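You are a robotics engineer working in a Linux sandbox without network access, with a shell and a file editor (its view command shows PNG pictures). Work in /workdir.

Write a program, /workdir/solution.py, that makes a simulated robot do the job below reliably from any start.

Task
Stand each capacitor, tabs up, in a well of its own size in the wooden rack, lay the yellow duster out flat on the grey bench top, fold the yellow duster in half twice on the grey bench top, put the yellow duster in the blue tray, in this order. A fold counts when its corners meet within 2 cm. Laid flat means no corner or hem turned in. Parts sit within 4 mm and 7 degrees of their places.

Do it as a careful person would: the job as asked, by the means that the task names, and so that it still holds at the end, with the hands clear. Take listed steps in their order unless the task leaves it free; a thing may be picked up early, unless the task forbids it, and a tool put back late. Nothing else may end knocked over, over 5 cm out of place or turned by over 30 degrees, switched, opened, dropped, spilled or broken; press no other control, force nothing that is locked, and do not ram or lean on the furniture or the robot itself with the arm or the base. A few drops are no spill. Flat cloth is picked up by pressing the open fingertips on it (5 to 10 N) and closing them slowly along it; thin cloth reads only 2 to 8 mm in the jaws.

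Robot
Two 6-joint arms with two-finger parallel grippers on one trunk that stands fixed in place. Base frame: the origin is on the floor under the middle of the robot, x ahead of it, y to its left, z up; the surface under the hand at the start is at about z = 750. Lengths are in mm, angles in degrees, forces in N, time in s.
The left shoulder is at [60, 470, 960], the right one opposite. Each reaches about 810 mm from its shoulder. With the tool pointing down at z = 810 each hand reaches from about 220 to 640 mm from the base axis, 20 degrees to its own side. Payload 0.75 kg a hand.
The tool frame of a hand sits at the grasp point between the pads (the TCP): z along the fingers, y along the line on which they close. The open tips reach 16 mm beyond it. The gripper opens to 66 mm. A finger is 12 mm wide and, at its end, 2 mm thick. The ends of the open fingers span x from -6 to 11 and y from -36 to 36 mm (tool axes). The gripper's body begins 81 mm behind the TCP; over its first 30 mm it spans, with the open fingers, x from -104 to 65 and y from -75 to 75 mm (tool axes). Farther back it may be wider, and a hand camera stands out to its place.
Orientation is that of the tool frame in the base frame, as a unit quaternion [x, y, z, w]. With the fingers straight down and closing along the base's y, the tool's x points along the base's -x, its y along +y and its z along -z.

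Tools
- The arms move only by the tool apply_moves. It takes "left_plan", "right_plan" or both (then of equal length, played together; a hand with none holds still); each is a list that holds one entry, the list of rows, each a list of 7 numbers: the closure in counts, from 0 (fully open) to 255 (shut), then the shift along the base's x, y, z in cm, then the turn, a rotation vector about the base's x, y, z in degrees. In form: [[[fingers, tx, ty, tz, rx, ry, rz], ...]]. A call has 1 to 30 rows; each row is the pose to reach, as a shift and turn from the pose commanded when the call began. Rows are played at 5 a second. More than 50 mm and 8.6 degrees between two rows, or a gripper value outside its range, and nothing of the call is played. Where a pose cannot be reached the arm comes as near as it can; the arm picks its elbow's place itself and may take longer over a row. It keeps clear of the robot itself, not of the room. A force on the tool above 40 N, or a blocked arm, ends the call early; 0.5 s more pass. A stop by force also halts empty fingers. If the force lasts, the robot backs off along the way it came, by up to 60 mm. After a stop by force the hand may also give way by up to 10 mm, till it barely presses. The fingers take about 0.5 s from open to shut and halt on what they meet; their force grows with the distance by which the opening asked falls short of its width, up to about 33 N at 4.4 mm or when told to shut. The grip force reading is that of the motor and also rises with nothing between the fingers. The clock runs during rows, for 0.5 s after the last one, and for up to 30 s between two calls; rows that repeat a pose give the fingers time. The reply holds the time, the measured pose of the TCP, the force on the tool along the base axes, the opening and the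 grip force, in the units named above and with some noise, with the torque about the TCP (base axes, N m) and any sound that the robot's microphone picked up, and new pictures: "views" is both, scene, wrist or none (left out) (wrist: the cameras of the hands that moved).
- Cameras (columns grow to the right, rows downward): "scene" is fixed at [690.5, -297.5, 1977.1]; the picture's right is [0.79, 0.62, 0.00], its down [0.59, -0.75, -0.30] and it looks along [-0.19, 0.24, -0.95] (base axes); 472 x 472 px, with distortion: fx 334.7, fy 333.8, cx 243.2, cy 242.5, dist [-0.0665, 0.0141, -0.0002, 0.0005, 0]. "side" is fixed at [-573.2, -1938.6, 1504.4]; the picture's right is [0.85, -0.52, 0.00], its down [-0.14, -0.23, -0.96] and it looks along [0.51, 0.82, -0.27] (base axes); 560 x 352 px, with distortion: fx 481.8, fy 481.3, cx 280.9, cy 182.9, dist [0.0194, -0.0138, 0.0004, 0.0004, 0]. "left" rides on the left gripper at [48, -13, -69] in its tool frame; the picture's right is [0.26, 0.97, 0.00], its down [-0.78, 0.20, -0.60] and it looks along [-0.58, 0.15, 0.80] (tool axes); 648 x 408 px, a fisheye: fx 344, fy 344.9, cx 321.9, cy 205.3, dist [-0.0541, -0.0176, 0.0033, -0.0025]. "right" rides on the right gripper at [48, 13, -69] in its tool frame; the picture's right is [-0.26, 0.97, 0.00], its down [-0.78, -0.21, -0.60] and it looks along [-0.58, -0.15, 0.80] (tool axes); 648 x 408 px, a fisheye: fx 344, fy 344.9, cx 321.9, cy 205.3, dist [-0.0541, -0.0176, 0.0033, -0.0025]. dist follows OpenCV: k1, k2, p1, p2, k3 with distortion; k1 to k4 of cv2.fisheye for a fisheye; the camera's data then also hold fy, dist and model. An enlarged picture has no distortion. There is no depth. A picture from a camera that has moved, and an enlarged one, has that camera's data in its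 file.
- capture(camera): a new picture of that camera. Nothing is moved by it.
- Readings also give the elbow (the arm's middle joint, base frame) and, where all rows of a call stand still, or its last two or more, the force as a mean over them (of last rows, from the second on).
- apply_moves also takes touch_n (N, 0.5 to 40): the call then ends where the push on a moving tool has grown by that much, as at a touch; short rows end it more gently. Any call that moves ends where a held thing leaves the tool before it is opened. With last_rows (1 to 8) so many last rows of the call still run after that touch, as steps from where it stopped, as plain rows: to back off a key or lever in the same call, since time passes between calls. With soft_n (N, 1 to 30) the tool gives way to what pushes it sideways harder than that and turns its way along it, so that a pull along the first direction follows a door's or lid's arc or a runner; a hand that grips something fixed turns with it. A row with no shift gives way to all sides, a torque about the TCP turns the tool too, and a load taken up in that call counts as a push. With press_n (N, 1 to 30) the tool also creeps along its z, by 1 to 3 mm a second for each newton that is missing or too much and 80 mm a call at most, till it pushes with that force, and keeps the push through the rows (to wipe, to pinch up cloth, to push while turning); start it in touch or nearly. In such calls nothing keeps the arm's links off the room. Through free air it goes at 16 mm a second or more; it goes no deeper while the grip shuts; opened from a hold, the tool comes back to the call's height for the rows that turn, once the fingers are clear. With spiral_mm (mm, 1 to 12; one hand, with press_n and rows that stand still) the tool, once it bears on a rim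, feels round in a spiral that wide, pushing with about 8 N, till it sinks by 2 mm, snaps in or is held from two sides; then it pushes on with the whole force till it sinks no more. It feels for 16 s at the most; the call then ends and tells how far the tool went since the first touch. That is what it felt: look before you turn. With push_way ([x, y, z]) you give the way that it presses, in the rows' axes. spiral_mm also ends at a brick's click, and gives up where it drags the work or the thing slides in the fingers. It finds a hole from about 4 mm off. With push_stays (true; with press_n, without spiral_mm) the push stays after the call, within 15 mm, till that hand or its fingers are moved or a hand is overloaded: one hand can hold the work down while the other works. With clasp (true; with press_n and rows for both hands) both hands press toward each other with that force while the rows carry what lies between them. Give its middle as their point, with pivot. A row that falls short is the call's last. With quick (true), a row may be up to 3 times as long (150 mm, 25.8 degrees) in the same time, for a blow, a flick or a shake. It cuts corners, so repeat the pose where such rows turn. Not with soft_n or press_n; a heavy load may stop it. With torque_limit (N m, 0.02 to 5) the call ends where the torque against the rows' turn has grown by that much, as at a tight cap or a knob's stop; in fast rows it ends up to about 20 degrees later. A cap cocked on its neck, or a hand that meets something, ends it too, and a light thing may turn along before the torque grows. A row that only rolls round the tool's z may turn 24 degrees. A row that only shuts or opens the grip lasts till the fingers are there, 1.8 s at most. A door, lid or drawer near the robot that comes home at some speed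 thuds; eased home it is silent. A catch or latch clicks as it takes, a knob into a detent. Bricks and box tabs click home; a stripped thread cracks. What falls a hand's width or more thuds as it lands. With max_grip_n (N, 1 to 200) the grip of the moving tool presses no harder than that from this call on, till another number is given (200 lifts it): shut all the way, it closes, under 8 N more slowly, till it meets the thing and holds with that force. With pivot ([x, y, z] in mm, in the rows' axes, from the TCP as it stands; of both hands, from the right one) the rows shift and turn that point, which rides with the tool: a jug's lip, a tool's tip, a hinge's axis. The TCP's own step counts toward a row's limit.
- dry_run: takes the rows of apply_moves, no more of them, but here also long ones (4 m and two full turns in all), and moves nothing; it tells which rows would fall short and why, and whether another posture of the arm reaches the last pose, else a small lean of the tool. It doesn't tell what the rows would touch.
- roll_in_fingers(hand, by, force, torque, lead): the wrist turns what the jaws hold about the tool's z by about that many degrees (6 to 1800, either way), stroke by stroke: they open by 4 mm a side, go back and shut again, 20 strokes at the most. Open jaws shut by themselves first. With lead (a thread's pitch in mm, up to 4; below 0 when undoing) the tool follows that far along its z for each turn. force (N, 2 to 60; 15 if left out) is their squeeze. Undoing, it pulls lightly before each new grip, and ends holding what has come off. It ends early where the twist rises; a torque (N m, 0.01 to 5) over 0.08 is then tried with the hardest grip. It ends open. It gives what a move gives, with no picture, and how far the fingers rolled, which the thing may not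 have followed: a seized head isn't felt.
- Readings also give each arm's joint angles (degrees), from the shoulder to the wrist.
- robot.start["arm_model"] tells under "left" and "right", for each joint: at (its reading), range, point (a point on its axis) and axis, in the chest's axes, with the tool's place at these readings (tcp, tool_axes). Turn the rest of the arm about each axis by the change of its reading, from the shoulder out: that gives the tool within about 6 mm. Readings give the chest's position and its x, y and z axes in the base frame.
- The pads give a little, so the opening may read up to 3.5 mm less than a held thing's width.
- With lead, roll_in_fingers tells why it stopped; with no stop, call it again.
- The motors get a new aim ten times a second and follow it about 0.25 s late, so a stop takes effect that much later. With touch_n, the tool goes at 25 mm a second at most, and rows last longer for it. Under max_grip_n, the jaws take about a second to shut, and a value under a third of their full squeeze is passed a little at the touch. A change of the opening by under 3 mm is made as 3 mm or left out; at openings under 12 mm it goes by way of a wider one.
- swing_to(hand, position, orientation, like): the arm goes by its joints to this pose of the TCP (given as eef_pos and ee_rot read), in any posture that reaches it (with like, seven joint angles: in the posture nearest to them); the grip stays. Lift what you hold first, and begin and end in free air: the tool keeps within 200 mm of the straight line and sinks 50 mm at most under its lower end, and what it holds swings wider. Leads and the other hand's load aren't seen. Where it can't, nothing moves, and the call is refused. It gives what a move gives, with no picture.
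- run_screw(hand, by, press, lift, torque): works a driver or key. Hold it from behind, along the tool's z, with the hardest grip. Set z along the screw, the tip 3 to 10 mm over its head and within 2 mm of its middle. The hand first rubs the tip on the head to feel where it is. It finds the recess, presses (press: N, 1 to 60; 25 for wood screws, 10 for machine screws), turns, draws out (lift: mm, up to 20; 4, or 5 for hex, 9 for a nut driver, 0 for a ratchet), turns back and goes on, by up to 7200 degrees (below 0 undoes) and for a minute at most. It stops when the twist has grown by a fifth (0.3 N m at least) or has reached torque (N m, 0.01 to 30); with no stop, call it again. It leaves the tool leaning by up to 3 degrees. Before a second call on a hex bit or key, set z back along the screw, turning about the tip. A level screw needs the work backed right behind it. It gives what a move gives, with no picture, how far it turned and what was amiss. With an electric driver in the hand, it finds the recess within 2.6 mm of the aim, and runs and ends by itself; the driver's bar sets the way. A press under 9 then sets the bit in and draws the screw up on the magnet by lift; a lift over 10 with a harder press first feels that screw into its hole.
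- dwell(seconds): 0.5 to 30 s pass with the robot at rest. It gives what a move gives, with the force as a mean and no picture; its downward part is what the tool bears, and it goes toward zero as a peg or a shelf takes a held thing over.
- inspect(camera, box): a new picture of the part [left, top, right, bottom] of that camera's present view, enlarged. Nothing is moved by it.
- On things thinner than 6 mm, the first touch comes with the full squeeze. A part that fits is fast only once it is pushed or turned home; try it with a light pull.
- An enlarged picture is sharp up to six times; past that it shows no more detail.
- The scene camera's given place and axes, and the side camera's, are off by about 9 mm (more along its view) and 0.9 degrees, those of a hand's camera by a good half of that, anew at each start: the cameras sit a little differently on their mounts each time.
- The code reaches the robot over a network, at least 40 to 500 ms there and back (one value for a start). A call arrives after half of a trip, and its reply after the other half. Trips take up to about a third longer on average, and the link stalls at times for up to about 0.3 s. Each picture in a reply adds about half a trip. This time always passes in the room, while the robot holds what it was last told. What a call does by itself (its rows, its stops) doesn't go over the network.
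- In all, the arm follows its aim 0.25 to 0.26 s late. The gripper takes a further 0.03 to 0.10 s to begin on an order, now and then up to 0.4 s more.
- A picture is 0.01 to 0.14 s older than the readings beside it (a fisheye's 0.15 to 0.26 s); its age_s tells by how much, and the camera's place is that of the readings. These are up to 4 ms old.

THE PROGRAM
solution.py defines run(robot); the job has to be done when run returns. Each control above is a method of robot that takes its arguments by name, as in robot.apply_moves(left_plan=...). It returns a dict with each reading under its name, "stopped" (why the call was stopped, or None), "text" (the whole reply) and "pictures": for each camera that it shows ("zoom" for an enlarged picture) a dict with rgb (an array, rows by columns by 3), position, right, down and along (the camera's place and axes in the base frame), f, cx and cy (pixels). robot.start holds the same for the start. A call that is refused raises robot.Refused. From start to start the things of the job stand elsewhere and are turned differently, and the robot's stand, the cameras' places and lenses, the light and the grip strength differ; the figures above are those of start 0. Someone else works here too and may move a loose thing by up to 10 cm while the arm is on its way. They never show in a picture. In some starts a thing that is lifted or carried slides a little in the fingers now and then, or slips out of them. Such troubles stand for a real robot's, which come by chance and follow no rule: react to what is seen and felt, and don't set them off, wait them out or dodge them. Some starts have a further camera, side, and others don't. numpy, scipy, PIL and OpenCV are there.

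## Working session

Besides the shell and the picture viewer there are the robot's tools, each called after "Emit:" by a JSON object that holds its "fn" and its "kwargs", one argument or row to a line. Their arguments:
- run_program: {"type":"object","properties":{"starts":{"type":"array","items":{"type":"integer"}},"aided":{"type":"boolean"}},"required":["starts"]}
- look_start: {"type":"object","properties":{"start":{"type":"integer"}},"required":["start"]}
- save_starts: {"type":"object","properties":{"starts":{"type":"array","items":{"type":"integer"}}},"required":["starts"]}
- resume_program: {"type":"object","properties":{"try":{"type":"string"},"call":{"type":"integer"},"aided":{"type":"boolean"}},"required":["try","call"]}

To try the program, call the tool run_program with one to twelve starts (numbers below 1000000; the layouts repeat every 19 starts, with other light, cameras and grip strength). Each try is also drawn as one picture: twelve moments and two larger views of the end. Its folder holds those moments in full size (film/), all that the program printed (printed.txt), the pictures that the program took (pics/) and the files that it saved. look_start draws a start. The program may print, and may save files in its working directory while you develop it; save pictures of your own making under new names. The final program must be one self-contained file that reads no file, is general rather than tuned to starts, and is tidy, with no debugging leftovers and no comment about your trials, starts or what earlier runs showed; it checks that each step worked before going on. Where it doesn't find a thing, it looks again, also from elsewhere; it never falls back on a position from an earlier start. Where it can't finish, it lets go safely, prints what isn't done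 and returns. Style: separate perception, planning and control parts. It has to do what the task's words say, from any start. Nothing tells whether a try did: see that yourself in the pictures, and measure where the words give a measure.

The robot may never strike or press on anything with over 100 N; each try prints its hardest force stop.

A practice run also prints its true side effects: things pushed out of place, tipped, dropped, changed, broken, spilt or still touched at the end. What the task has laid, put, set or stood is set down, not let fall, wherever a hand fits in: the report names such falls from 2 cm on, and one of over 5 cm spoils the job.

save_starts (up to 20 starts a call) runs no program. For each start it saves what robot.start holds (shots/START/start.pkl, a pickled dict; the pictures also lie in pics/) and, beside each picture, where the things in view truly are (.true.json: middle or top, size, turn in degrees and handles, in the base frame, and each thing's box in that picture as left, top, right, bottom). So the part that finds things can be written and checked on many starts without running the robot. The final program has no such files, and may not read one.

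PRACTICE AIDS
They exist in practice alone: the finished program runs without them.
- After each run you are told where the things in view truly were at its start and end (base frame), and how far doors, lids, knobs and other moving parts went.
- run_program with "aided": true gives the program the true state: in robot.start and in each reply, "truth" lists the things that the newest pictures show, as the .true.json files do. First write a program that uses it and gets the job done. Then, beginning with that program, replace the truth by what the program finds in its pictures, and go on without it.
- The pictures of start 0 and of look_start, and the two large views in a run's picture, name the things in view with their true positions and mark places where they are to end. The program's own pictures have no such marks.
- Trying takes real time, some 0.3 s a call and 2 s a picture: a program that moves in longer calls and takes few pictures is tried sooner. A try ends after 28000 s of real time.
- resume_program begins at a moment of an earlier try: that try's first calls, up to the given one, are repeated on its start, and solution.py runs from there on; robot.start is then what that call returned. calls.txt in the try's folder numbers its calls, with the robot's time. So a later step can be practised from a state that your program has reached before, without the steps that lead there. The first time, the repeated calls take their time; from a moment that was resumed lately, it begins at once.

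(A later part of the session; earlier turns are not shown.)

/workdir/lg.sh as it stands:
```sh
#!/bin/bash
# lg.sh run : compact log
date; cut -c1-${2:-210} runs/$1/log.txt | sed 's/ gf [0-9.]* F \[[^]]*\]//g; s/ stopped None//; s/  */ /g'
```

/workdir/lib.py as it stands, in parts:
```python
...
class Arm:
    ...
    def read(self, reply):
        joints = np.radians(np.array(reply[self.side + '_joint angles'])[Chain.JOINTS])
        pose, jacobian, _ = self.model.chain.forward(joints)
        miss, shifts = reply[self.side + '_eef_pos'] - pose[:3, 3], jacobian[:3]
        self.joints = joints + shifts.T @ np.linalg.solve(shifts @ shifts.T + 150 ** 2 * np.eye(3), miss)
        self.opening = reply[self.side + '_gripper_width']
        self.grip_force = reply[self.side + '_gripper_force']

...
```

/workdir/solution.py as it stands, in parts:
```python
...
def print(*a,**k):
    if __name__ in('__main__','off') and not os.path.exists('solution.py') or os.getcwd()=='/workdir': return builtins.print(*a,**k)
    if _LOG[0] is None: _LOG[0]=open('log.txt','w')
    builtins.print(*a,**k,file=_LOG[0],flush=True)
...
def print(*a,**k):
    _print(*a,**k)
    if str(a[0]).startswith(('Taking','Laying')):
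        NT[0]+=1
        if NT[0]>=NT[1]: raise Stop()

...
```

```bash
cd /workdir && cat > undef.py <<'EOF'
import sys,symtable,builtins,ast
src=open(sys.argv[1]).read()
top=symtable.symtable(src,'x','exec')
defined={s.get_name() for s in top.get_symbols() if s.is_assigned() or s.is_imported() or s.is_namespace()}
used={}
def walk(t):
    for s in t.get_symbols():
        if (s.is_global() or t is top) and s.is_referenced(): used.setdefault(s.get_name(),[]).append(t.get_name())
        if s.is_global() and s.is_assigned(): defined.add(s.get_name())
    for c in t.get_children(): walk(c)
walk(top)
print('undefined',{k:v for k,v in used.items() if k not in defined and not hasattr(builtins,k)})
print('unused',[k for k in defined if k not in used])
tree=ast.parse(src)
attrs={n.attr for n in ast.walk(tree) if isinstance(n,ast.Attribute)}
print('unused methods',[(c.name,f.name) for c in ast.walk(tree) if isinstance(c,ast.ClassDef) for f in c.body if isinstance(f,ast.FunctionDef) and f.name not in attrs and not f.name.startswith('__')])
print('long lines',sum(len(l)>140 for l in src.splitlines()), 'lines',len(src.splitlines()))
EOF
python3 undef.py lib.py; python3 undef.py solution.py | head -1
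```

```text
undefined {}
unused ['run']
unused methods [('View', 'on_level')]
long lines 5 lines 3016
undefined {}
```

Emit:
{"fn": "run_program", "kwargs": {
  "starts": [1,3,5,10,14,16],
  "aided": true
}}

```text
start 1: the program ran to its end; ended at 575 s after 326 calls; force stops 0; side effects: none; picture: runs/103_start1/film.png
truly, at the start (base frame, mm): wooden capacitor rack middle [519.0, 316.0, 764.0], turned -86.0 degrees; blue capacitor middle [372.0, 293.0, 782.0], turned -69.0 degrees; blue capacitor middle [309.0, 418.0, 782.0], turned -52.0 degrees; white capacitor middle [394.0, 191.0, 785.0], turned -83.0 degrees; white capacitor middle [328.0, 498.0, 785.0], turned -104.0 degrees; silver capacitor middle [347.0, 572.0, 789.0], turned -108.0 degrees; silver capacitor middle [380.0, 386.0, 789.0], turned -75.0 degrees; black capacitor middle [495.0, 546.0, 793.0], turned -108.0 degrees; black capacitor middle [304.0, 315.0, 793.0], turned -78.0 degrees; yellow duster middle [431.0, 66.0, 768.0], its own corners [[517.0, 90.0, 751.0], [569.0, 37.0, 763.0], [298.0, 75.0, 752.0], [399.0, 164.0, 751.0]], 26% lying open; grey bench top top [600.0, 115.0, 750.0], turned 90.0 degrees; duster tray top [450.0, -250.0, 754.0], turned -90.0 degrees; blue tray middle [450.0, -250.0, 765.0], turned -90.0 degrees
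truly, at the end (base frame, mm): wooden capacitor rack middle [520.0, 316.0, 764.0], turned -86.0 degrees; blue capacitor middle [550.0, 407.0, 790.0], turned -59.0 degrees; blue capacitor middle [491.0, 402.0, 790.0], turned -43.0 degrees; white capacitor middle [554.0, 353.0, 793.0], turned -63.0 degrees; white capacitor middle [496.0, 349.0, 793.0], turned -114.0 degrees; silver capacitor middle [500.0, 291.0, 797.0], turned -149.0 degrees; silver capacitor middle [557.0, 295.0, 797.0], turned -75.0 degrees; black capacitor middle [504.0, 229.0, 801.0], turned -118.0 degrees; black capacitor middle [562.0, 233.0, 801.0], turned -68.0 degrees; yellow duster middle [318.0, 44.0, 757.0], its own corners [[471.0, -36.0, 753.0], [231.0, -179.0, 752.0], [459.0, 112.0, 759.0], [253.0, 277.0, 773.0]], 56% lying open; grey bench top top [600.0, 115.0, 750.0], turned 90.0 degrees; duster tray top [450.0, -250.0, 754.0], turned -90.0 degrees; blue tray middle [450.0, -250.0, 765.0], turned -90.0 degrees; leaflet middle [810.0, 310.0, 883.0], turned -95.0 degrees

start 3: the program ran to its end; ended at 738 s after 424 calls; force stops 0; side effects: duster tray was pushed out of place; duster is still touched; picture: runs/103_start3/film.png
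truly, at the start (base frame, mm): wooden capacitor rack middle [545.0, 391.0, 764.0], turned -105.0 degrees; blue capacitor middle [333.0, 370.0, 782.0], turned -112.0 degrees; blue capacitor middle [497.0, 558.0, 782.0], turned -97.0 degrees; white capacitor middle [447.0, 213.0, 785.0], turned -65.0 degrees; white capacitor middle [314.0, 447.0, 785.0], turned -87.0 degrees; silver capacitor middle [320.0, 590.0, 789.0], turned -72.0 degrees; silver capacitor middle [399.0, 386.0, 789.0], turned -68.0 degrees; black capacitor middle [390.0, 472.0, 793.0], turned -88.0 degrees; black capacitor middle [294.0, 286.0, 793.0], turned -71.0 degrees; yellow duster middle [431.0, 66.0, 768.0], its own corners [[517.0, 90.0, 751.0], [569.0, 37.0, 763.0], [298.0, 75.0, 752.0], [399.0, 164.0, 751.0]], 26% lying open; grey bench top top [600.0, 115.0, 750.0], turned 90.0 degrees; duster tray top [450.0, -250.0, 754.0], turned -90.0 degrees; blue tray middle [450.0, -250.0, 765.0], turned -90.0 degrees
truly, at the end (base frame, mm): wooden capacitor rack middle [545.0, 391.0, 764.0], turned -105.0 degrees; blue capacitor middle [547.0, 481.0, 790.0], turned -103.0 degrees; blue capacitor middle [604.0, 466.0, 790.0], turned -98.0 degrees; white capacitor middle [589.0, 414.0, 793.0], turned -55.0 degrees; white capacitor middle [532.0, 429.0, 793.0], turned -86.0 degrees; silver capacitor middle [518.0, 374.0, 797.0], turned 0.0 degrees; silver capacitor middle [573.0, 359.0, 797.0], turned -68.0 degrees; black capacitor middle [558.0, 298.0, 801.0], turned -98.0 degrees; black capacitor middle [502.0, 314.0, 801.0], turned -61.0 degrees; yellow duster middle [396.0, 8.0, 1150.0], its own corners [[415.0, 29.0, 1384.0], [333.0, 17.0, 1169.0], [407.0, 48.0, 922.0], [456.0,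 -27.0, 1011.0]], 11% lying open; grey bench top top [600.0, 115.0, 750.0], turned 90.0 degrees; duster tray top [401.0, -235.0, 754.0], turned -89.0 degrees; leaflet middle [789.0, 305.0, 883.0], turned -100.0 degrees; blue tray middle [401.0, -235.0, 765.0], turned -89.0 degrees

start 5: the program ran to its end; ended at 937 s after 449 calls; force stops 0; side effects: duster tray was pushed out of place; picture: runs/103_start5/film.png
truly, at the start (base frame, mm): wooden capacitor rack middle [629.0, 302.0, 764.0], turned -88.0 degrees; blue capacitor middle [437.0, 419.0, 782.0], turned -81.0 degrees; blue capacitor middle [412.0, 486.0, 782.0], turned -77.0 degrees; white capacitor middle [489.0, 225.0, 785.0], turned -108.0 degrees; white capacitor middle [381.0, 334.0, 785.0], turned -97.0 degrees; silver capacitor middle [339.0, 582.0, 789.0], turned -127.0 degrees; silver capacitor middle [289.0, 256.0, 789.0], turned -98.0 degrees; black capacitor middle [508.0, 540.0, 793.0], turned -67.0 degrees; black capacitor middle [303.0, 321.0, 793.0], turned -87.0 degrees; yellow duster middle [431.0, 66.0, 768.0], its own corners [[517.0, 90.0, 751.0], [569.0, 37.0, 763.0], [298.0, 75.0, 752.0], [399.0, 164.0, 751.0]], 26% lying open; grey bench top top [600.0, 115.0, 750.0], turned 90.0 degrees; duster tray top [450.0, -250.0, 754.0], turned -90.0 degrees; blue tray middle [450.0, -250.0, 765.0], turned -90.0 degrees; leaflet middle [820.0, 381.0, 883.0], turned -89.0 degrees
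truly, at the end (base frame, mm): wooden capacitor rack middle [628.0, 302.0, 764.0], turned -88.0 degrees; blue capacitor middle [661.0, 391.0, 790.0], turned -90.0 degrees; blue capacitor middle [603.0, 388.0, 790.0], turned -76.0 degrees; white capacitor middle [663.0, 337.0, 793.0], turned -108.0 degrees; white capacitor middle [603.0, 335.0, 793.0], turned -97.0 degrees; silver capacitor middle [607.0, 276.0, 797.0], turned 142.0 degrees; silver capacitor middle [664.0, 278.0, 797.0], turned -109.0 degrees; black capacitor middle [667.0, 216.0, 801.0], turned -117.0 degrees; black capacitor middle [610.0, 215.0, 801.0], turned -97.0 degrees; yellow duster middle [389.0, -221.0, 760.0], its own corners [[304.0, -135.0, 756.0], [311.0, -132.0, 755.0], [287.0, -196.0, 758.0], [292.0, -159.0, 755.0]], 28% lying open; grey bench top top [600.0, 115.0, 750.0], turned 90.0 degrees; duster tray top [394.0, -235.0, 754.0], turned -88.0 degrees; blue tray middle [394.0, -235.0, 765.0], turned -88.0 degrees; wire brush middle [380.0, -750.0, 770.0], turned 160.0 degrees; steel motor plate middle [120.0, -750.0, 753.0], turned 90.0 degrees

start 10: the program ran to its end; ended at 686 s after 392 calls; force stops 0; side effects: none; picture: runs/103_start10/film.png
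truly, at the start (base frame, mm): wooden capacitor rack middle [543.0, 396.0, 764.0], turned -104.0 degrees; blue capacitor middle [366.0, 269.0, 782.0], turned -74.0 degrees; blue capacitor middle [428.0, 604.0, 782.0], turned -96.0 degrees; white capacitor middle [337.0, 369.0, 785.0], turned -73.0 degrees; white capacitor middle [274.0, 465.0, 785.0], turned -102.0 degrees; silver capacitor middle [297.0, 543.0, 789.0], turned -63.0 degrees; silver capacitor middle [408.0, 390.0, 789.0], turned -90.0 degrees; black capacitor middle [343.0, 469.0, 793.0], turned -111.0 degrees; black capacitor middle [289.0, 273.0, 793.0], turned -110.0 degrees; yellow duster middle [381.0, 66.0, 768.0], its own corners [[467.0, 90.0, 751.0], [519.0, 37.0, 763.0], [248.0, 75.0, 752.0], [349.0, 164.0, 751.0]], 26% lying open; grey bench top top [550.0, 115.0, 750.0], turned 90.0 degrees; duster tray top [400.0, -250.0, 754.0], turned -90.0 degrees; blue tray middle [400.0, -250.0, 765.0], turned -90.0 degrees
truly, at the end (base frame, mm): wooden capacitor rack middle [544.0, 397.0, 764.0], turned -104.0 degrees; blue capacitor middle [600.0, 474.0, 790.0], turned -54.0 degrees; blue capacitor middle [544.0, 488.0, 790.0], turned 35.0 degrees; white capacitor middle [588.0, 421.0, 793.0], turned -73.0 degrees; white capacitor middle [531.0, 435.0, 793.0], turned -103.0 degrees; silver capacitor middle [516.0, 379.0, 797.0], turned -84.0 degrees; silver capacitor middle [573.0, 365.0, 797.0], turned -90.0 degrees; black capacitor middle [557.0, 305.0, 801.0], turned -121.0 degrees; black capacitor middle [501.0, 319.0, 801.0], turned -100.0 degrees; yellow duster middle [438.0, 58.0, 763.0], its own corners [[430.0, 149.0, 758.0], [421.0, 73.0, 751.0], [299.0, 72.0, 751.0], [376.0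, 153.0, 751.0]], 28% lying open; grey bench top top [550.0, 115.0, 750.0], turned 90.0 degrees; duster tray top [400.0, -250.0, 754.0], turned -90.0 degrees; blue tray middle [400.0, -250.0, 765.0], turned -90.0 degrees; wire brush middle [330.0, -750.0, 770.0], turned 160.0 degrees

start 14: the program ran to its end; ended at 828 s after 427 calls; force stops 0; side effects: none; picture: runs/103_start14/film.png
truly, at the start (base frame, mm): wooden capacitor rack middle [555.0, 318.0, 764.0], turned -60.0 degrees; blue capacitor middle [284.0, 340.0, 782.0], turned -83.0 degrees; blue capacitor middle [305.0, 489.0, 782.0], turned -124.0 degrees; white capacitor middle [368.0, 262.0, 785.0], turned -70.0 degrees; white capacitor middle [396.0, 375.0, 785.0], turned -67.0 degrees; silver capacitor middle [344.0, 559.0, 789.0], turned -71.0 degrees; silver capacitor middle [401.0, 452.0, 789.0], turned -89.0 degrees; black capacitor middle [489.0, 552.0, 793.0], turned -105.0 degrees; black capacitor middle [304.0, 200.0, 793.0], turned -127.0 degrees; yellow duster middle [431.0, 66.0, 768.0], its own corners [[517.0, 90.0, 751.0], [569.0, 37.0, 763.0], [298.0, 75.0, 752.0], [399.0, 164.0, 751.0]], 26% lying open; grey bench top top [600.0, 115.0, 750.0], turned 90.0 degrees; duster tray top [450.0, -250.0, 754.0], turned -90.0 degrees; blue tray middle [450.0, -250.0, 765.0], turned -90.0 degrees
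truly, at the end (base frame, mm): wooden capacitor rack middle [552.0, 320.0, 764.0], turned -61.0 degrees; blue capacitor middle [542.0, 414.0, 790.0], turned -84.0 degrees; blue capacitor middle [491.0, 386.0, 790.0], turned -144.0 degrees; white capacitor middle [517.0, 339.0, 793.0], turned -59.0 degrees; white capacitor middle [567.0, 367.0, 793.0], turned -68.0 degrees; silver capacitor middle [545.0, 289.0, 797.0], turned -12.0 degrees; silver capacitor middle [596.0, 316.0, 797.0], turned -95.0 degrees; black capacitor middle [625.0, 262.0, 801.0], turned -146.0 degrees; black capacitor middle [574.0, 234.0, 801.0], turned -107.0 degrees; yellow duster middle [458.0, -245.0, 765.0], its own corners [[337.0, -206.0, 756.0], [404.0, -169.0, 755.0], [418.0, -146.0, 755.0], [429.0, -145.0, 770.0]], 26% lying open; grey bench top top [600.0, 115.0, 750.0], turned 90.0 degrees; duster tray top [450.0, -256.0, 754.0], turned -88.0 degrees; blue tray middle [450.0, -256.0, 765.0], turned -88.0 degrees; wire brush middle [380.0, -750.0, 770.0], turned 160.0 degrees; steel motor plate middle [120.0, -750.0, 753.0], turned 90.0 degrees

start 16: the program ran to its end; ended at 775 s after 460 calls; force stops 0; side effects: none; picture: runs/103_start16/film.png
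truly, at the start (base frame, mm): wooden capacitor rack middle [515.0, 363.0, 764.0], turned -81.0 degrees; blue capacitor middle [275.0, 370.0, 782.0], turned -64.0 degrees; blue capacitor middle [292.0, 529.0, 782.0], turned -69.0 degrees; white capacitor middle [370.0, 330.0, 785.0], turned -91.0 degrees; white capacitor middle [283.0, 451.0, 785.0], turned -115.0 degrees; silver capacitor middle [406.0, 594.0, 789.0], turned -74.0 degrees; silver capacitor middle [395.0, 415.0, 789.0], turned -105.0 degrees; black capacitor middle [366.0, 488.0, 793.0], turned -109.0 degrees; black capacitor middle [300.0, 235.0, 793.0], turned -125.0 degrees; yellow duster middle [381.0, 66.0, 768.0], its own corners [[467.0, 90.0, 751.0], [519.0, 37.0, 763.0], [248.0, 75.0, 752.0], [349.0, 164.0, 751.0]], 26% lying open; grey bench top top [550.0, 115.0, 750.0], turned 90.0 degrees; duster tray top [400.0, -250.0, 754.0], turned -90.0 degrees; blue tray middle [400.0, -250.0, 765.0], turned -90.0 degrees
truly, at the end (base frame, mm): wooden capacitor rack middle [514.0, 363.0, 764.0], turned -81.0 degrees; blue capacitor middle [536.0, 455.0, 790.0], turned -50.0 degrees; blue capacitor middle [478.0, 447.0, 790.0], turned -79.0 degrees; white capacitor middle [545.0, 402.0, 793.0], turned -80.0 degrees; white capacitor middle [487.0, 393.0, 793.0], turned -115.0 degrees; silver capacitor middle [496.0, 336.0, 797.0], turned 25.0 degrees; silver capacitor middle [553.0, 345.0, 797.0], turned -115.0 degrees; black capacitor middle [563.0, 284.0, 801.0], turned -119.0 degrees; black capacitor middle [506.0, 275.0, 801.0], turned -116.0 degrees; yellow duster middle [413.0, -213.0, 768.0], its own corners [[356.0, -150.0, 755.0], [393.0, -164.0, 768.0], [418.0, -134.0, 751.0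], [443.0, -93.0, 751.0]], 29% lying open; grey bench top top [550.0, 115.0, 750.0], turned 90.0 degrees; duster tray top [400.0, -250.0, 754.0], turned -90.0 degrees; blue tray middle [400.0, -250.0, 765.0], turned -90.0 degrees; wire brush middle [330.0, -750.0, 770.0], turned 160.0 degrees
```

```bash
cd /workdir; for s in 1 3; do echo "=== $s"; ./lg.sh 103_start$s 250 | grep -v "sight_standing\|carry_capacitor\|photograph_rack\|next_transfer\|stand_in_well\|follow_furn"; done
```

```text
=== 1
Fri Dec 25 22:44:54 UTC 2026
 calibrate call 18 t 20.2 (array([ 527.04, 309.7 ]), array([ 1, 1, 1, 1, 1]))
 calibrate call 31 t 39.3 (array([ 527.65, 309.68]), array([ 1, 1, 1, 1, 1, 1, 1, 1, 1, 1, 1]))
 calibrate call 53 t 66.7 (array([ 529.85, 317.54]), array([ 1, 1, 1, 1, 1, 1, 1, 1, 1, 1, 1, 1, 1, 1, 1, 1, 1, 1]))
gauge [ 11.04 1.2 0. 0. 0. 0.03]
STATE surveyed call 58 t 72.7 real 110
 list_capacitors call 62 t 72.7 [('white', 338, 499, None), ('black', 314, 314, None), ('white', 404, 190, None), ('blue', 318, 418, None), ('blue', 382, 294, None), ('silver', 389, 386, None), ('black', 504, 546, None), ('silver', 356, 572, None)]
 next_shift call 186 t 291.7 None
 list_capacitors call 204 t 312.1 [('white', 506, 350, 3), ('white', 564, 354, 2), ('black', 572, 235, 6), ('black', 514, 231, 7), ('blue', 502, 404, 1), ('blue', 560, 408, 0), ('silver', 568, 297, 4), ('silver', 510, 292, 5)]
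 scout call 204 t 312.1 
STATE racked call 204 t 312.1 real 427
 put_down call 204 t 312.1 L[259, 500, 1024] 66.0 R[278, -439, 1005] 66.0
 look_at_duster call 207 t 319.9 area 29.3 frame [278, 169] [408, 164]/0.44/0 truth [[528, 91, 751], [580, 39, 763], [309, 76, 752], [410, 165, 751]] spread 274
 lies_flat call 207 t 319.9 False
 first_touch call 207 t 319.9 left [400, 127] yaw 12 lean 5
 pinch_up TROUBLE the duster is not in the fingers call 214 t 335.5
Taking the duster up anew: the duster is not in the fingers.
 put_down call 214 t 335.5 L[403, 127, 762] 0.0 R[278, -441, 1004] 66.0
 look_at_duster call 217 t 339.6 area 31.7 frame [282, 181] [404, 183]/0.51/2 truth [[528, 91, 751], [580, 39, 763], [309, 76, 751], [406, 183, 752]] spread 274
 lies_flat call 217 t 339.6 False
 far_corner_touches call 217 t 339.6 None
 first_touch call 217 t 339.6 left [395, 146] yaw 10 lean 5
 pinch_up call 224 t 361.4 L[397, 146, 763] 2.0 R[278, -439, 1004] 66.0
 hang_up call 227 t 374.7 L[395, 42, 1378] 1.9 R[331, -102, 952] 66.0
 lowest_tip call 233 t 380.9 [325, 45, 938] truth [327, 44, 936]
 lowest_grips call 233 t 380.9 [([328, 40, 957], np.float64(107.34623816068664)), ([330, 39, 957], np.float64(79.35515555503738)), ([328, 41, 957], np.float64(131.45404737425324))]
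 take_lowest_corner call 236 t 387.0 L[395, 42, 1378] 1.9 R[324, 62, 954] 1.9
 hold_level call 237 t 391.2 L[484, 253, 1057] 1.9 R[481, -149, 1061] 1.9
 look_at_duster call 242 t 396.1 area 40.6 frame [201, 295] [480, -27]/0.95/0 [473, 150]/0.94/2 [291, -122]/0.04/1 [272, 154]/-0.04/0 truth [[482, -27, 751], [278, -185, 788], [474, 151, 753], [312, 242, 757]] spread 429
 apex_touch call 242 t 396.1 left [446, -34] yaw -55 lean 20
 drift [ 0. 1. 0.] cost 0.002
 aim call 247 t 406.9 (True, ['left [446, -33] yaw -55 lean 20'])
 pinch_up call 255 t 424.1 L[448, -36, 765] 2.4 R[277, -439, 1004] 29.8
 hang_up call 258 t 437.4 L[395, 41, 1378] 2.4 R[333, -105, 952] 65.8
 lowest_tip call 264 t 443.6 [342, 36, 930] truth [344, 36, 928]
 lowest_grips call 264 t 443.6 [([343, 41, 949], np.float64(104.06517686611912)), ([342, 42, 949], np.float64(74.6280233866373)), ([348, 43, 949], np.float64(128.35711173556933))]
 take_lowest_corner call 267 t 449.7 L[395, 41, 1379] 2.4 R[339, 61, 944] 1.7
 hold_level call 268 t 455.1 L[482, 256, 1060] 2.4 R[480, -153, 1058] 1.5
 look_at_duster call 273 t 460.1 area 52.5 frame [214, 350] [485, -39]/0.93/1 [470, 96]/0.92/4 truth [[294, 218, 757], [469, 97, 751], [279, -216, 802], [485, -38, 751]] spread 437
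 apex_touch call 273 t 460.1 right [436, 104] yaw 54 lean 35
 drift [ 1. 1. 0.] cost 0.008
 aim call 277 t 468.1 (True, ['right [437, 105] yaw 54 lean 35'])
 pinch_up TROUBLE the duster is not in the fingers call 285 t 486.5
Taking the duster up anew: the duster is not in the fingers.
 put_down call 291 t 505.0 L[307, 136, 811] 30.3 R[275, -439, 1006] 66.0
 look_at_duster call 294 t 508.8 area 26.4 frame [247, 172] [484, 78]/0.75/1 [478, 5]/0.14/1 [434, -46]/0.06/5 [296, 190]/0.03/4 truth [[331, 174, 774], [439, 30, 783], [387, -62, 761], [485, 79, 751]] spread 243
 lies_flat call 294 t 508.8 False
 far_corner_touches call 294 t 508.8 None
 first_touch call 294 t 508.8 left [467, 44] yaw -2 lean 5
 pinch_up call 302 t 529.4 L[472, 44, 773] 2.6 R[277, -440, 1006] 66.0
 hang_up call 305 t 542.7 L[396, 43, 1384] 2.6 R[334, -102, 958] 66.0
 lowest_tip call 311 t 549.0 [361, 33, 933] truth [368, 18, 936]
 lowest_grips call 311 t 549.0 [([364, 36, 952], np.float64(127.03224889500518)), ([362, 34, 952], np.float64(100.36185827144578)), ([362, 34, 952], np.float64(70.27682130134599))]
 take_lowest_corner call 314 t 555.0 L[396, 43, 1383] 2.6 R[351, 52, 949] 1.5
 hold_level call 315 t 559.4 L[484, 256, 1063] 2.7 R[482, -151, 1060] 1.5
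 look_at_duster call 320 t 564.2 area 44.1 frame [208, 316] [472, 113]/0.96/2 [481, -36]/0.87/1 [272, 160]/0.17/1 truth [[482, -36, 751], [270, -186, 795], [470, 113, 759], [305, 229, 762]] spread 418
 apex_touch call 320 t 564.2 right [439, 121] yaw 53 lean 44
 drift None cost 0.039
 aim call 325 t 574.9 (False, ['right [439, 121] yaw 53 lean 44'])
Taking the duster up anew: the duster is not where it was.
GAVE UP 
 # END x [482, 242, 470, 264] y [-35, -178, 113, 278] z [753, 752, 759, 773] spread 457 29.6 43.5 top 
STATE end call 326 t 574.9 real 986
=== 3
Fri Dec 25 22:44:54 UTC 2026
 calibrate call 18 t 18.7 (array([ 536.83, 395.93]), array([ 1, 1, 1, 1, 1]))
 calibrate call 31 t 36.5 (array([ 536.51, 396.54]), array([ 1, 1, 1, 1, 1, 1, 1, 1, 1, 1, 1]))
 calibrate call 54 t 63.0 (array([ 537.07, 399.36]), array([ 1, 1, 1, 1, 1, 1, 1, 1, 1, 1, 1, 1, 1, 1, 1, 1, 1, 1]))
gauge [-1.73 -0.14 0. 0. 0. 0.9 ]
STATE surveyed call 59 t 68.8 real 105
 list_capacitors call 63 t 68.8 [('white', 442, 220, None), ('white', 305, 451, None), ('blue', 324, 374, None), ('blue', 486, 565, None), ('black', 380, 478, None), ('black', 287, 290, None), ('silver', 308, 595, None), ('silver', 388, 391, None)]
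 next_shift call 195 t 285.4 None
 list_capacitors call 213 t 304.1 [('white', 579, 423, 2), ('black', 549, 307, 6), ('white', 523, 438, 3), ('black', 493, 321, 7), ('blue', 593, 475, 0), ('blue', 536, 490, 1), ('silver', 564, 367, 4), ('silver', 508, 381, 5)]
 scout call 213 t 304.1 
STATE racked call 213 t 304.1 real 429
 put_down call 213 t 304.1 L[257, 498, 1022] 66.1 R[277, -438, 1005] 66.1
 look_at_duster call 216 t 311.4 area 29.8 frame [268, 177] [395, 171]/0.37/1 truth [[514, 98, 751], [567, 46, 763], [295, 80, 752], [395, 170, 751]] spread 274
 lies_flat call 216 t 311.4 False
 first_touch call 216 t 311.4 left [384, 134] yaw 8 lean 5
 pinch_up call 223 t 330.7 L[386, 137, 765] 2.3 R[278, -439, 1006] 66.1
 hang_up call 226 t 343.6 L[398, 52, 1382] 2.3 R[338, -93, 957] 66.1
 lowest_tip call 232 t 349.3 [382, 26, 946] truth [382, 25, 946]
 lowest_grips call 232 t 349.3 [([386, 30, 965], np.float64(123.71132867681244)), ([385, 28, 965], np.float64(94.3591076627952)), ([386, 27, 965], np.float64(70.58878818916804))]
 take_lowest_corner call 235 t 355.2 L[397, 52, 1382] 2.3 R[376, 47, 960] 1.7
 hold_level call 236 t 359.3 L[470, 257, 1060] 2.3 R[468, -135, 1056] 1.4
 look_at_duster call 241 t 364.3 area 56.6 frame [225, 415] [481, 152]/0.96/1 [470, -20]/0.95/1 truth [[472, -22, 751], [264, -175, 779], [483, 151, 751], [281, 218, 762]] spread 394
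 apex_touch call 241 t 364.3 left [437, -27] yaw -55 lean 20
 drift [ 4. -4. 0.] cost 0.005
 aim call 246 t 375.5 (True, ['left [441, -31] yaw -55 lean 20'])
 pinch_up call 252 t 391.0 L[442, -34, 766] 2.3 R[276, -440, 1003] 29.6
 hang_up call 255 t 403.9 L[396, 49, 1378] 2.0 R[331, -97, 950] 65.5
 lowest_tip call 261 t 409.6 [431, 16, 916] truth [430, 25, 916]
 lowest_grips call 261 t 409.6 [([417, 23, 935], np.float64(83.47217222699096)), ([429, 25, 935], np.float64(113.8071134077844)), ([416, 28, 935], np.float64(62.85603047331504))]
 take_lowest_corner call 264 t 415.5 L[395, 49, 1379] 2.0 R[420, 44, 933] 1.7
 hold_level call 265 t 420.5 L[469, 266, 1059] 1.7 R[466, -146, 1061] 1.7
 look_at_duster call 270 t 425.5 area 54.3 frame [219, 384] [466, -38]/0.96/1 [423, 121]/0.49/3 truth [[272, 240, 767], [424, 119, 760], [263, -207, 793], [469, -41, 755]] spread 448
 apex_touch call 270 t 425.5 right [389, 126] yaw 60 lean 35
 drift None cost 0.035
 aim call 274 t 432.3 (False, ['right [389, 126] yaw 60 lean 35'])
Taking the duster up anew: the duster is not where it was.
 put_down call 280 t 450.1 L[292, 141, 819] 29.9 R[276, -439, 1001] 65.5
 look_at_duster call 283 t 453.6 area 36.2 frame [349, 182] [549, -10]/0.47/4 [239, 32]/0.29/2 truth [[295, 215, 771], [301, 82, 751], [549, -6, 757], [463, 73, 751]] spread 337
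 lies_flat call 283 t 453.6 False
 far_corner_touches call 283 t 453.6 None
 first_touch call 283 t 453.6 left [545, 28] yaw -17 lean 29
 pinch_up call 290 t 473.2 L[550, 25, 771] 2.3 R[279, -441, 1005] 65.5
 hang_up call 293 t 486.0 L[398, 49, 1380] 2.3 R[337, -97, 952] 65.5
 lowest_tip call 299 t 491.9 [363, 43, 928] truth [365, 43, 927]
 lowest_grips call 299 t 491.9 [([364, 42, 947], np.float64(68.71817156186323)), ([362, 42, 947], np.float64(99.0988541239384)), ([364, 42, 947], np.float64(125.48236979008226))]
 take_lowest_corner call 302 t 499.1 L[398, 50, 1382] 2.3 R[373, 61, 944] 1.2
 hold_level call 303 t 503.3 L[469, 264, 1058] 2.3 R[466, -144, 1061] 1.2
 look_at_duster call 308 t 508.1 area 44.0 frame [262, 304] [478, 6]/0.96/2 truth [[266, -172, 801], [478, 4, 751], [268, 230, 757], [295, 12, 772]] spread 404
 apex_touch call 308 t 508.1 left [445, -4] yaw -51 lean 20
 drift [ 4. -3. 0.] cost 0.007
 aim call 313 t 517.7 (True, ['left [449, -7] yaw -51 lean 20'])
 pinch_up call 321 t 535.1 L[452, -12, 763] 1.7 R[278, -440, 1003] 30.2
 hang_up call 324 t 548.0 L[396, 50, 1379] 1.7 R[334, -96, 951] 66.1
 lowest_tip call 330 t 553.7 [372, -11, 958] truth [350, -26, 962]
 lowest_grips call 330 t 553.7 [([373, -10, 977], np.float64(131.11291336303285)), ([372, -10, 977], np.float64(68.23362019134156)), ([372, -10, 977], np.float64(98.46463480275581))]
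 take_lowest_corner call 333 t 559.0 L[395, 50, 1380] 1.7 R[360, 7, 974] 1.7
 hold_level call 334 t 564.4 L[469, 248, 1059] 1.7 R[469, -131, 1056] 1.7
 look_at_duster call 339 t 569.5 area 57.0 frame [251, 380] [464, 48]/0.94/2 [503, -77]/0.88/2 truth [[464, 48, 751], [275, 182, 753], [504, -79, 751], [281, -231, 777]] spread 414
 apex_touch call 339 t 569.5 right [431, 59] yaw 48 lean 23
 drift [ 0. -2. 0.] cost 0.010
 aim call 343 t 576.2 (True, ['right [431, 57] yaw 48 lean 23'])
 pinch_up call 352 t 593.9 L[268, 186, 774] 1.7 R[435, 59, 769] 2.0
STATE 01_take_by_short_edge call 352 t 593.9 real 1130
 raise_edge call 353 t 598.8 L[258, 137, 1146] 1.4 R[262, -57, 1147] 2.0
 * raise_edge call 354 [[272, -71, 1161], [282, 134, 1143], [305, 145, 763], [275, -133, 786]] L[258, 137, 1146] 1.4 R[262, -57, 1147] 2.0
 open_pleats call 361 t 617.5 L[593, 160, 795] 44.1 R[592, -82, 790] 43.8
 look_at_duster call 364 t 621.8 area 93.4 frame [390, 264] [248, -117]/0.88/0 [632, -103]/0.80/1 [320, 143]/0.55/2 truth [[635, -103, 754], [597, 118, 751], [319, 142, 751], [249, -119, 753]] spread 422
 drag call 369 t 633.9 L[595, 157, 797] 40.0 R[596, -90, 796] 39.7
 lay_away call 369 t 633.9 L[595, 157, 797] 40.0 R[596, -90, 796] 39.7
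 put_down call 369 t 633.9 L[595, 157, 797] 40.0 R[596, -90, 796] 39.7
 look_at_duster call 372 t 638.2 area 98.6 frame [394, 282] [643, -81]/0.89/1 [255, -116]/0.83/0 [320, 145]/0.50/2 truth [[646, -82, 752], [598, 154, 751], [320, 145, 751], [254, -119, 753]] spread 439
 lies_flat call 372 t 638.2 False
 far_corner_touches call 372 t 638.2 None
 first_touch call 372 t 638.2 right [265, -80] yaw -350 lean 5
 pinch_up TROUBLE the duster is not in the fingers call 380 t 657.9
Taking the duster up anew: the duster is not in the fingers.
 put_down call 380 t 657.9 L[259, 499, 1025] 40.0 R[265, -78, 766] 0.0
 look_at_duster call 383 t 661.5 area 98.1 frame [389, 287] [634, -89]/0.91/1 [311, 143]/0.48/2 [248, -114]/0.45/1 truth [[637, -90, 752], [593, 153, 751], [310, 142, 752], [253, -116, 761]] spread 434
 lies_flat call 383 t 661.5 False
 first_touch call 383 t 661.5 right [617, -56] yaw 2 lean 44
 pinch_up call 390 t 681.0 L[258, 499, 1022] 40.0 R[619, -57, 765] 2.9
 hang_up call 393 t 694.9 L[335, 163, 951] 66.1 R[396, 17, 1380] 2.9
 lowest_tip call 399 t 700.6 [406, 58, 925] truth [403, 55, 923]
 lowest_grips call 399 t 700.6 [([397, 49, 944], np.float64(66.43074930535295)), ([397, 52, 944], np.float64(89.3662937382281)), ([395, 56, 944], np.float64(120.81073841498903))]
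 lowest_tip call 409 t 715.9 [402, 55, 925] truth [402, 57, 922]
 lowest_grips call 409 t 715.9 [([392, 46, 944], np.float64(67.35827793536822)), ([393, 49, 944], np.float64(90.41973051036045)), ([393, 52, 944], np.float64(121.51521636181536))]
 lowest_tip call 419 t 730.4 [403, 56, 926] truth [404, 55, 923]
 lowest_grips call 419 t 730.4 [([394, 46, 945], np.float64(66.96907111964322)), ([393, 49, 945], np.float64(90.27732815492811)), ([396, 50, 945], np.float64(121.07821707902772))]
 take_lowest_corner TROUBLE the fingers miss the lowest corner call 423 t 737.9
Taking the duster up anew: the fingers miss the lowest corner.
GAVE UP 
 # END x [413, 331, 404, 455] y [35, 22, 54, -20] z [1384, 1169, 922, 1011] spread 462 66.1 2.9 top 
STATE end call 424 t 737.9 real 1572
```

```bash
cd /workdir && for s in 5 10; do echo "=== $s"; ./lg.sh 103_start$s 250 | sed -n '/STATE racked/,$p' | grep -v "follow_furn\|lowest_grips\|put_down\|hang_up" | sed 's/ call / /; s/, /,/g'; done
```

```text
=== 5
STATE racked 205 t 372.8 real 470
 look_at_duster 208 t 381.9 area 29.9 frame [279,170] [405,164]/0.37/1 truth [[521,88,751],[573,35,763],[302,75,752],[404,163,751]] spread 274
 lies_flat 208 t 381.9 False
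 first_touch 208 t 381.9 left [392,127] yaw 6 lean 5
 pinch_up 215 t 400.4 L[396,127,766] 2.6 R[278,-439,1004] 66.0
 lowest_tip 224 t 421.0 [428,45,952] truth [428,48,951]
 take_lowest_corner 227 t 428.9 L[394,34,1383] 2.6 R[437,63,965] 1.3
 hold_level 228 t 433.3 L[477,240,1059] 2.6 R[475,-152,1062] 1.3
 look_at_duster 233 t 438.3 area 56.3 frame [247,407] [502,-29]/0.96/1 [453,113]/0.44/1 truth [[503,-30,751],[271,-190,776],[453,113,751],[300,204,767]] spread 395
 apex_touch 233 t 438.3 left [468,-37] yaw -53 lean 23
 drift [ 1. -2. 0.] cost 0.002
 aim 238 t 450.6 (True,['left [469,-39] yaw -53 lean 23'])
 pinch_up 244 t 468.6 L[472,-43,768] 2.6 R[278,-440,1005] 30.4
 lowest_tip 253 t 489.6 [338,28,934] truth [338,31,928]
 take_lowest_corner 256 t 496.5 L[397,35,1379] 2.3 R[339,57,949] 1.6
 hold_level 257 t 502.1 L[477,246,1059] 2.3 R[477,-157,1062] 1.6
 look_at_duster 262 t 507.3 area 59.1 frame [227,399] [460,76]/0.94/3 [472,-53]/0.90/3 truth [[262,203,751],[459,75,753],[266,-227,801],[472,-52,759]] spread 433
 apex_touch 262 t 507.3 right [426,84] yaw 53 lean 26
 drift [-1. -1. 0.] cost 0.003
 aim 266 t 516.5 (True,['right [425,83] yaw 53 lean 26'])
 pinch_up 272 t 533.3 L[278,194,774] 2.3 R[426,85,766] 1.8
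STATE 01_take_by_short_edge 272 t 533.3 real 811
 raise_edge 273 t 538.8 L[268,120,1148] 2.3 R[269,-70,1153] 1.8
 * raise_edge 274 [[294,130,1137],[291,-70,1156],[325,-77,768],[276,190,800]] L[268,120,1148] 2.3 R[269,-70,1153] 1.8
 open_pleats 281 t 560.4 L[612,135,793] 44.5 R[610,-89,795] 43.7
 look_at_duster 284 t 565.1 area 104.4 frame [366,299] [645,-115]/0.86/2 [631,172]/0.43/2 [292,186]/0.36/1 [283,-113]/0.28/1 truth [[630,172,753],[646,-113,752],[303,-109,751],[306,185,751]] spread 452
 drag 289 t 580.1 L[600,126,796] 39.5 R[604,-79,791] 39.8
 lay_away 289 t 580.1 L[600,126,796] 39.5 R[604,-79,791] 39.8
 look_at_duster 292 t 584.8 area 106.6 frame [371,300] [648,-123]/0.82/2 [645,165]/0.61/4 [300,189]/0.44/1 [285,-108]/0.29/1 truth [[646,161,761],[650,-122,752],[301,-105,751],[314,188,751]] spread 457
 lies_flat 292 t 584.8 False
 far_corner_touches 292 t 584.8 None
 first_touch 292 t 584.8 right [632,-89] yaw 1 lean 38
 pinch_up 299 t 604.2 L[258,501,1023] 39.5 R[635,-89,764] 2.3
 lowest_tip 307 t 624.0 [349,-58,939] truth [348,-58,939]
 take_lowest_corner 310 t 632.2 L[354,-78,955] 1.8 R[396,-17,1383] 2.1
 hold_level 311 t 637.4 L[478,246,1060] 1.8 R[478,-156,1061] 2.1
 look_at_duster 316 t 642.4 area 51.3 frame [215,357] [467,50]/0.88/4 [457,-67]/0.87/4 truth [[456,-71,759],[298,-186,761],[466,51,759],[268,239,794]] spread 428
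 apex_touch 316 t 642.4 left [426,-82] yaw -44 lean 26
 drift [ 1. -5. 0.] cost 0.027
 aim 321 t 655.2 (True,['left [427,-87] yaw -44 lean 26'])
 pinch_up 327 t 673.5 L[430,-89,769] 2.6 R[280,-440,1007] 30.2
 lowest_tip 336 t 694.4 [347,25,932] truth [348,26,932]
 take_lowest_corner 339 t 701.3 L[396,35,1380] 2.9 R[343,53,950] 1.8
 hold_level 340 t 706.9 L[478,245,1063] 2.6 R[477,-158,1060] 1.8
 look_at_duster 345 t 712.2 area 54.5 frame [228,397] [443,64]/0.94/1 [478,-63]/0.90/3 truth [[281,213,763],[443,63,753],[264,-232,800],[477,-64,753]] spread 447
 apex_touch 345 t 712.2 right [410,73] yaw 53 lean 20
 drift [ 1. 0. 0.] cost 0.008
 aim 349 t 721.4 (True,['right [411,73] yaw 53 lean 20'])
 pinch_up 355 t 739.4 L[277,192,777] 2.6 R[412,77,769] 2.6
STATE 02_take_by_short_edge 355 t 739.4 real 1351
 raise_edge 356 t 744.6 L[269,119,1148] 2.6 R[267,-71,1152] 2.9
 * raise_edge 357 [[293,128,1141],[290,-70,1145],[270,-114,775],[298,171,785]] L[269,119,1148] 2.6 R[267,-71,1152] 2.9
 open_pleats 364 t 766.3 L[611,139,793] 43.7 R[616,-88,799] 44.5
 look_at_duster 367 t 771.0 area 115.6 frame [395,298] [638,-121]/0.94/1 [255,183]/0.89/2 [248,-114]/0.84/3 [641,170]/0.80/1 truth [[643,170,754],[640,-121,752],[249,-114,750],[256,183,751]] spread 490
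 drag 372 t 785.9 L[609,135,794] 39.8 R[616,-69,798] 40.3
 lay_away 372 t 785.9 L[609,135,794] 39.8 R[616,-69,798] 40.3
 look_at_duster 377 t 790.6 area 116.7 frame [395,298] [259,178]/0.90/1 [653,-118]/0.90/1 [652,174]/0.87/0 [261,-118]/0.83/3 truth [[653,175,753],[654,-119,753],[261,-118,751],[258,178,751]] spread 495
 lies_flat 377 t 790.6 True
STATE 03_lay_out_flat 377 t 790.6 real 1492
 look_at_duster 382 t 794.4 area 116.7 frame [395,298] [653,-118]/0.90/1 [259,178]/0.89/1 [652,174]/0.85/0 [261,-118]/0.83/3 truth [[653,175,753],[654,-119,753],[261,-118,751],[258,178,751]] spread 495
 lies_flat 382 t 794.4 True
 first_fold_touches 382 t 794.4 ['left [455,166] yaw -90 lean 12','right [455,-104] yaw 90 lean -15']
 drift [ 0. 0. 0.] cost 0.002
 drift [-1. -1. 0.] cost 0.005
 aim 385 t 801.8 (True,['left [455,166] yaw -90 lean 12','right [454,-104] yaw 90 lean -15'])
 gathered L[460,160,760] 2.3 R[456,-106,759] 2.6
 pinch_up 391 t 816.0 L[455,161,767] 2.3 R[454,-108,767] 2.6
 # fold_away x [257,256,254,254] y [175,-115,-118,179] z [769,771,774,771] spread 297 2.3 2.6 top 
 # fold_away x [304,307,299,297] y [180,-115,-114,183] z [751,751,751,751] spread 298 2.3 2.3 top 
STATE 04_fold_away 397 t 830.3 real 1584
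 look_at_duster 400 t 835.4 area 57.5 frame [194,300] [297,184]/0.94/2 [299,-115]/0.90/3 [486,185]/0.76/3 [491,-116]/0.64/3 truth [[304,180,751],[307,-115,751],[299,-114,751],[297,183,751]] spread 298
 lies_halved 400 t 835.4 True
 second_fold_touches 400 t 835.4 ['left [449,36] yaw 0 lean 3','right [297,34] yaw 0 lean 22']
 drift [ 2. 0. 0.] cost 0.015
 drift [-1. -1. 0.] cost 0.004
 aim 403 t 841.6 (True,['left [451,36] yaw 0 lean 3','right [296,34] yaw 0 lean 22'])
 gathered L[458,32,762] 3.9 R[302,33,767] 41.3
 aim_inside_edge 413 t 859.6 ('right [313,34] yaw 0 lean 22','right [348,34] yaw 0 lean 22')
 gathered L[492,35,772] 3.9 R[357,35,757] 11.4
 pinch_up 420 t 872.9 L[492,35,772] 3.9 R[353,31,763] 11.4
 # fold_rightward x [351,351,315,323] y [167,148,136,164] z [763,758,793,794] spread 57 3.9 2.9 top 
 # fold_rightward x [349,350,305,315] y [142,139,91,116] z [753,751,762,751] spread 68 3.9 2.9 top 
STATE 05_fold_rightward 427 t 887.0 real 1743
 look_at_duster 430 t 891.7 area 30.2 frame [209,169] [513,124]/0.80/2 [514,-17]/0.70/4 [315,-28]/0.34/0 truth [[348,143,753],[350,139,751],[303,90,758],[317,118,751]] spread 69
 lies_quartered 430 t 891.7 False
 lies_quartered 430 t 891.7 True
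 crease_touch 430 t 891.7 right [414,-22] yaw 93 lean 12
 aim_inside_edge 432 t 898.1 ('right [414,-22] yaw 93 lean 12','right [414,-19] yaw 93 lean 12')
 gathered L[258,500,1028] 29.9 R[417,-10,760] 2.1
 pinch_up 438 t 914.9 L[258,500,1028] 29.9 R[415,-13,768] 2.1
 # draw_into_tray x [307,313,293,297] y [-139,-136,-201,-167] z [756,755,758,755] spread 68 29.9 2.1 top 
 open_pleats 445 t 929.8 L[258,500,1028] 29.9 R[396,-293,802] 53.8
 look_at_duster 448 t 934.8 area 30.1 frame [190,182] [303,-312]/0.59/2 [483,-295]/0.49/5 truth [[307,-135,756],[314,-132,755],[289,-196,758],[295,-159,755]] spread 68
 lies_quartered 448 t 934.8 False
 lies_quartered 448 t 934.8 True
DONE
 # END x [307,314,289,295] y [-135,-132,-196,-159] z [756,755,758,755] spread 68 29.9 53.8 top 
STATE end 449 t 934.8 real 1866
=== 10
STATE racked 245 t 379.8 real 488
 look_at_duster 248 t 386.9 area 29.0 frame [278,168] [345,165]/0.43/1 truth [[465,93,751],[517,40,763],[246,77,752],[347,166,751]] spread 274
 lies_flat 248 t 386.9 False
 first_touch 248 t 386.9 left [337,128] yaw 12 lean 5
 pinch_up TROUBLE the duster is not in the fingers 255 t 403.1
Taking the duster up anew: the duster is not in the fingers.
 look_at_duster 258 t 407.0 area 31.2 frame [271,186] [342,185]/0.49/2 truth [[465,93,751],[517,40,763],[246,77,751],[344,185,752]] spread 274
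 lies_flat 258 t 407.0 False
 far_corner_touches 258 t 407.0 None
 first_touch 258 t 407.0 left [332,148] yaw 10 lean 5
 pinch_up 265 t 427.4 L[336,148,764] 3.0 R[277,-440,1004] 65.9
 lowest_tip 274 t 445.9 [433,39,944] truth [430,47,944]
 take_lowest_corner 277 t 457.6 L[397,43,1379] 3.0 R[442,59,958] 1.9
 hold_level 278 t 461.8 L[457,249,1055] 3.0 R[453,-144,1062] 1.9
 look_at_duster 283 t 466.6 area 44.9 frame [234,317] [475,-18]/0.95/1 [418,116]/0.03/0 truth [[477,-17,751],[251,-175,812],[420,118,753],[278,217,765]] spread 396
 apex_touch 283 t 466.6 left [441,-27] yaw -53 lean 20
 drift [ 1. 0. 0.] cost 0.002
 aim 288 t 476.8 (True,['left [442,-27] yaw -53 lean 20'])
 pinch_up 294 t 492.6 L[444,-31,765] 3.0 R[277,-438,1004] 30.0
 lowest_tip 303 t 511.3 [351,26,929] truth [351,28,924]
 take_lowest_corner 306 t 517.2 L[393,43,1383] 3.0 R[343,56,943] 1.5
 hold_level 307 t 522.6 L[456,259,1060] 3.0 R[453,-153,1058] 1.5
 look_at_duster 312 t 527.6 area 54.5 frame [226,345] [441,92]/0.95/2 [464,-51]/0.94/3 truth [[264,227,767],[441,95,751],[247,-215,812],[462,-49,757]] spread 445
 apex_touch 312 t 527.6 right [408,100] yaw 55 lean 29
 drift [ 0. 0. 0.] cost 0.003
 aim 316 t 534.7 (True,['right [408,100] yaw 55 lean 29'])
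 pinch_up 322 t 546.5 L[256,208,783] 3.0 R[409,103,768] 1.9
STATE 01_take_by_short_edge 322 t 546.5 real 830
 raise_edge 323 t 551.9 L[248,129,1149] 3.0 R[248,-63,1150] 1.9
 * raise_edge 324 [[274,134,1142],[257,-74,1124],[215,-111,787],[261,176,783]] L[248,129,1149] 3.0 R[248,-63,1150] 1.9
 open_pleats 331 t 571.1 L[596,143,796] 43.7 R[590,-79,796] 44.0
 look_at_duster 334 t 575.3 area 114.9 frame [394,300] [237,167]/0.94/1 [247,-132]/0.94/4 [628,177]/0.79/2 [625,-116]/0.58/1 truth [[630,176,751],[624,-115,751],[247,-127,759],[238,168,751]] spread 489
 drag 339 t 587.1 L[596,159,796] 39.6 R[597,-90,802] 40.0
 lay_away 339 t 587.1 L[596,159,796] 39.6 R[597,-90,802] 40.0
 look_at_duster 342 t 591.7 area 116.1 frame [399,298] [239,169]/0.94/2 [251,-127]/0.92/2 [633,185]/0.81/1 [638,-106]/0.67/2 truth [[635,186,751],[637,-105,751],[251,-122,759],[241,171,751]] spread 492
 lies_flat 342 t 591.7 True
STATE 02_lay_out_flat 342 t 591.7 real 904
 look_at_duster 345 t 593.5 area 116.1 frame [398,298] [239,169]/0.94/2 [251,-127]/0.92/2 [633,185]/0.81/1 [638,-106]/0.67/2 truth [[635,186,751],[637,-105,751],[251,-122,759],[241,171,751]] spread 492
 lies_flat 345 t 593.5 True
 first_fold_touches 345 t 593.5 ['left [436,166] yaw -88 lean 12','right [444,-104] yaw 92 lean 12']
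 drift [ 0. 0. 0.] cost 0.002
 drift [ 0. 0. 0.] cost 0.001
 aim 348 t 599.2 (True,['left [436,166] yaw -88 lean 12','right [444,-104] yaw 92 lean 12'])
 gathered L[438,162,755] 2.6 R[448,-97,759] 2.2
 pinch_up 354 t 616.8 L[437,162,763] 2.6 R[444,-98,767] 2.2
 # fold_away x [259,262,248,258] y [175,-110,-114,179] z [769,771,769,772] spread 293 2.6 2.2 top 
 # fold_away x [300,294,292,297] y [185,-108,-113,182] z [751,751,759,752] spread 298 2.2 2.2 top 
STATE 03_fold_away 360 t 629.8 real 1011
 look_at_duster 363 t 634.5 area 60.1 frame [202,303] [291,-117]/0.93/3 [489,-114]/0.85/1 [493,180]/0.82/1 [295,183]/0.72/2 truth [[300,185,751],[294,-108,751],[291,-112,759],[296,182,752]] spread 297
 lies_halved 363 t 634.5 True
 second_fold_touches 363 t 634.5 ['left [453,32] yaw -1 lean 6','right [292,34] yaw -1 lean 22']
 drift [ 2. 1. 0.] cost 0.008
 drift [ 1. 0. 0.] cost 0.001
 aim 366 t 639.7 (True,['left [455,33] yaw -1 lean 6','right [293,34] yaw -1 lean 22'])
 gathered L[460,29,761] 3.7 R[297,35,766] 41.4
 aim_inside_edge 374 t 653.3 ('right [310,34] yaw -1 lean 22','right [342,35] yaw -1 lean 22')
 gathered L[491,31,764] 3.7 R[346,37,758] 2.2
 pinch_up 381 t 669.4 L[491,30,764] 3.7 R[346,37,767] 2.2
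 # fold_rightward x [434,412,291,340] y [168,91,148,180] z [751,751,815,780] spread 158 3.7 2.2 top 
 # fold_rightward x [429,419,297,375] y [151,76,74,152] z [762,751,751,751] spread 153 3.7 2.2 top 
STATE 04_fold_rightward 388 t 681.0 real 1184
 look_at_duster 391 t 685.7 area 31.2 frame [251,170] [371,153]/0.87/1 [296,73]/0.70/1 [550,95]/0.59/1 [307,-13]/0.33/4 truth [[428,152,758],[419,76,751],[297,74,751],[374,155,751]] spread 152
 lies_quartered 391 t 685.7 False
 lies_quartered 391 t 685.7 False
Laying the duster out anew: its outline is not as it should be.
GAVE UP 
 # END x [428,419,297,374] y [152,76,74,155] z [758,751,751,751] spread 152 29.6 30.3 top 
STATE end 392 t 685.7 real 1191
```

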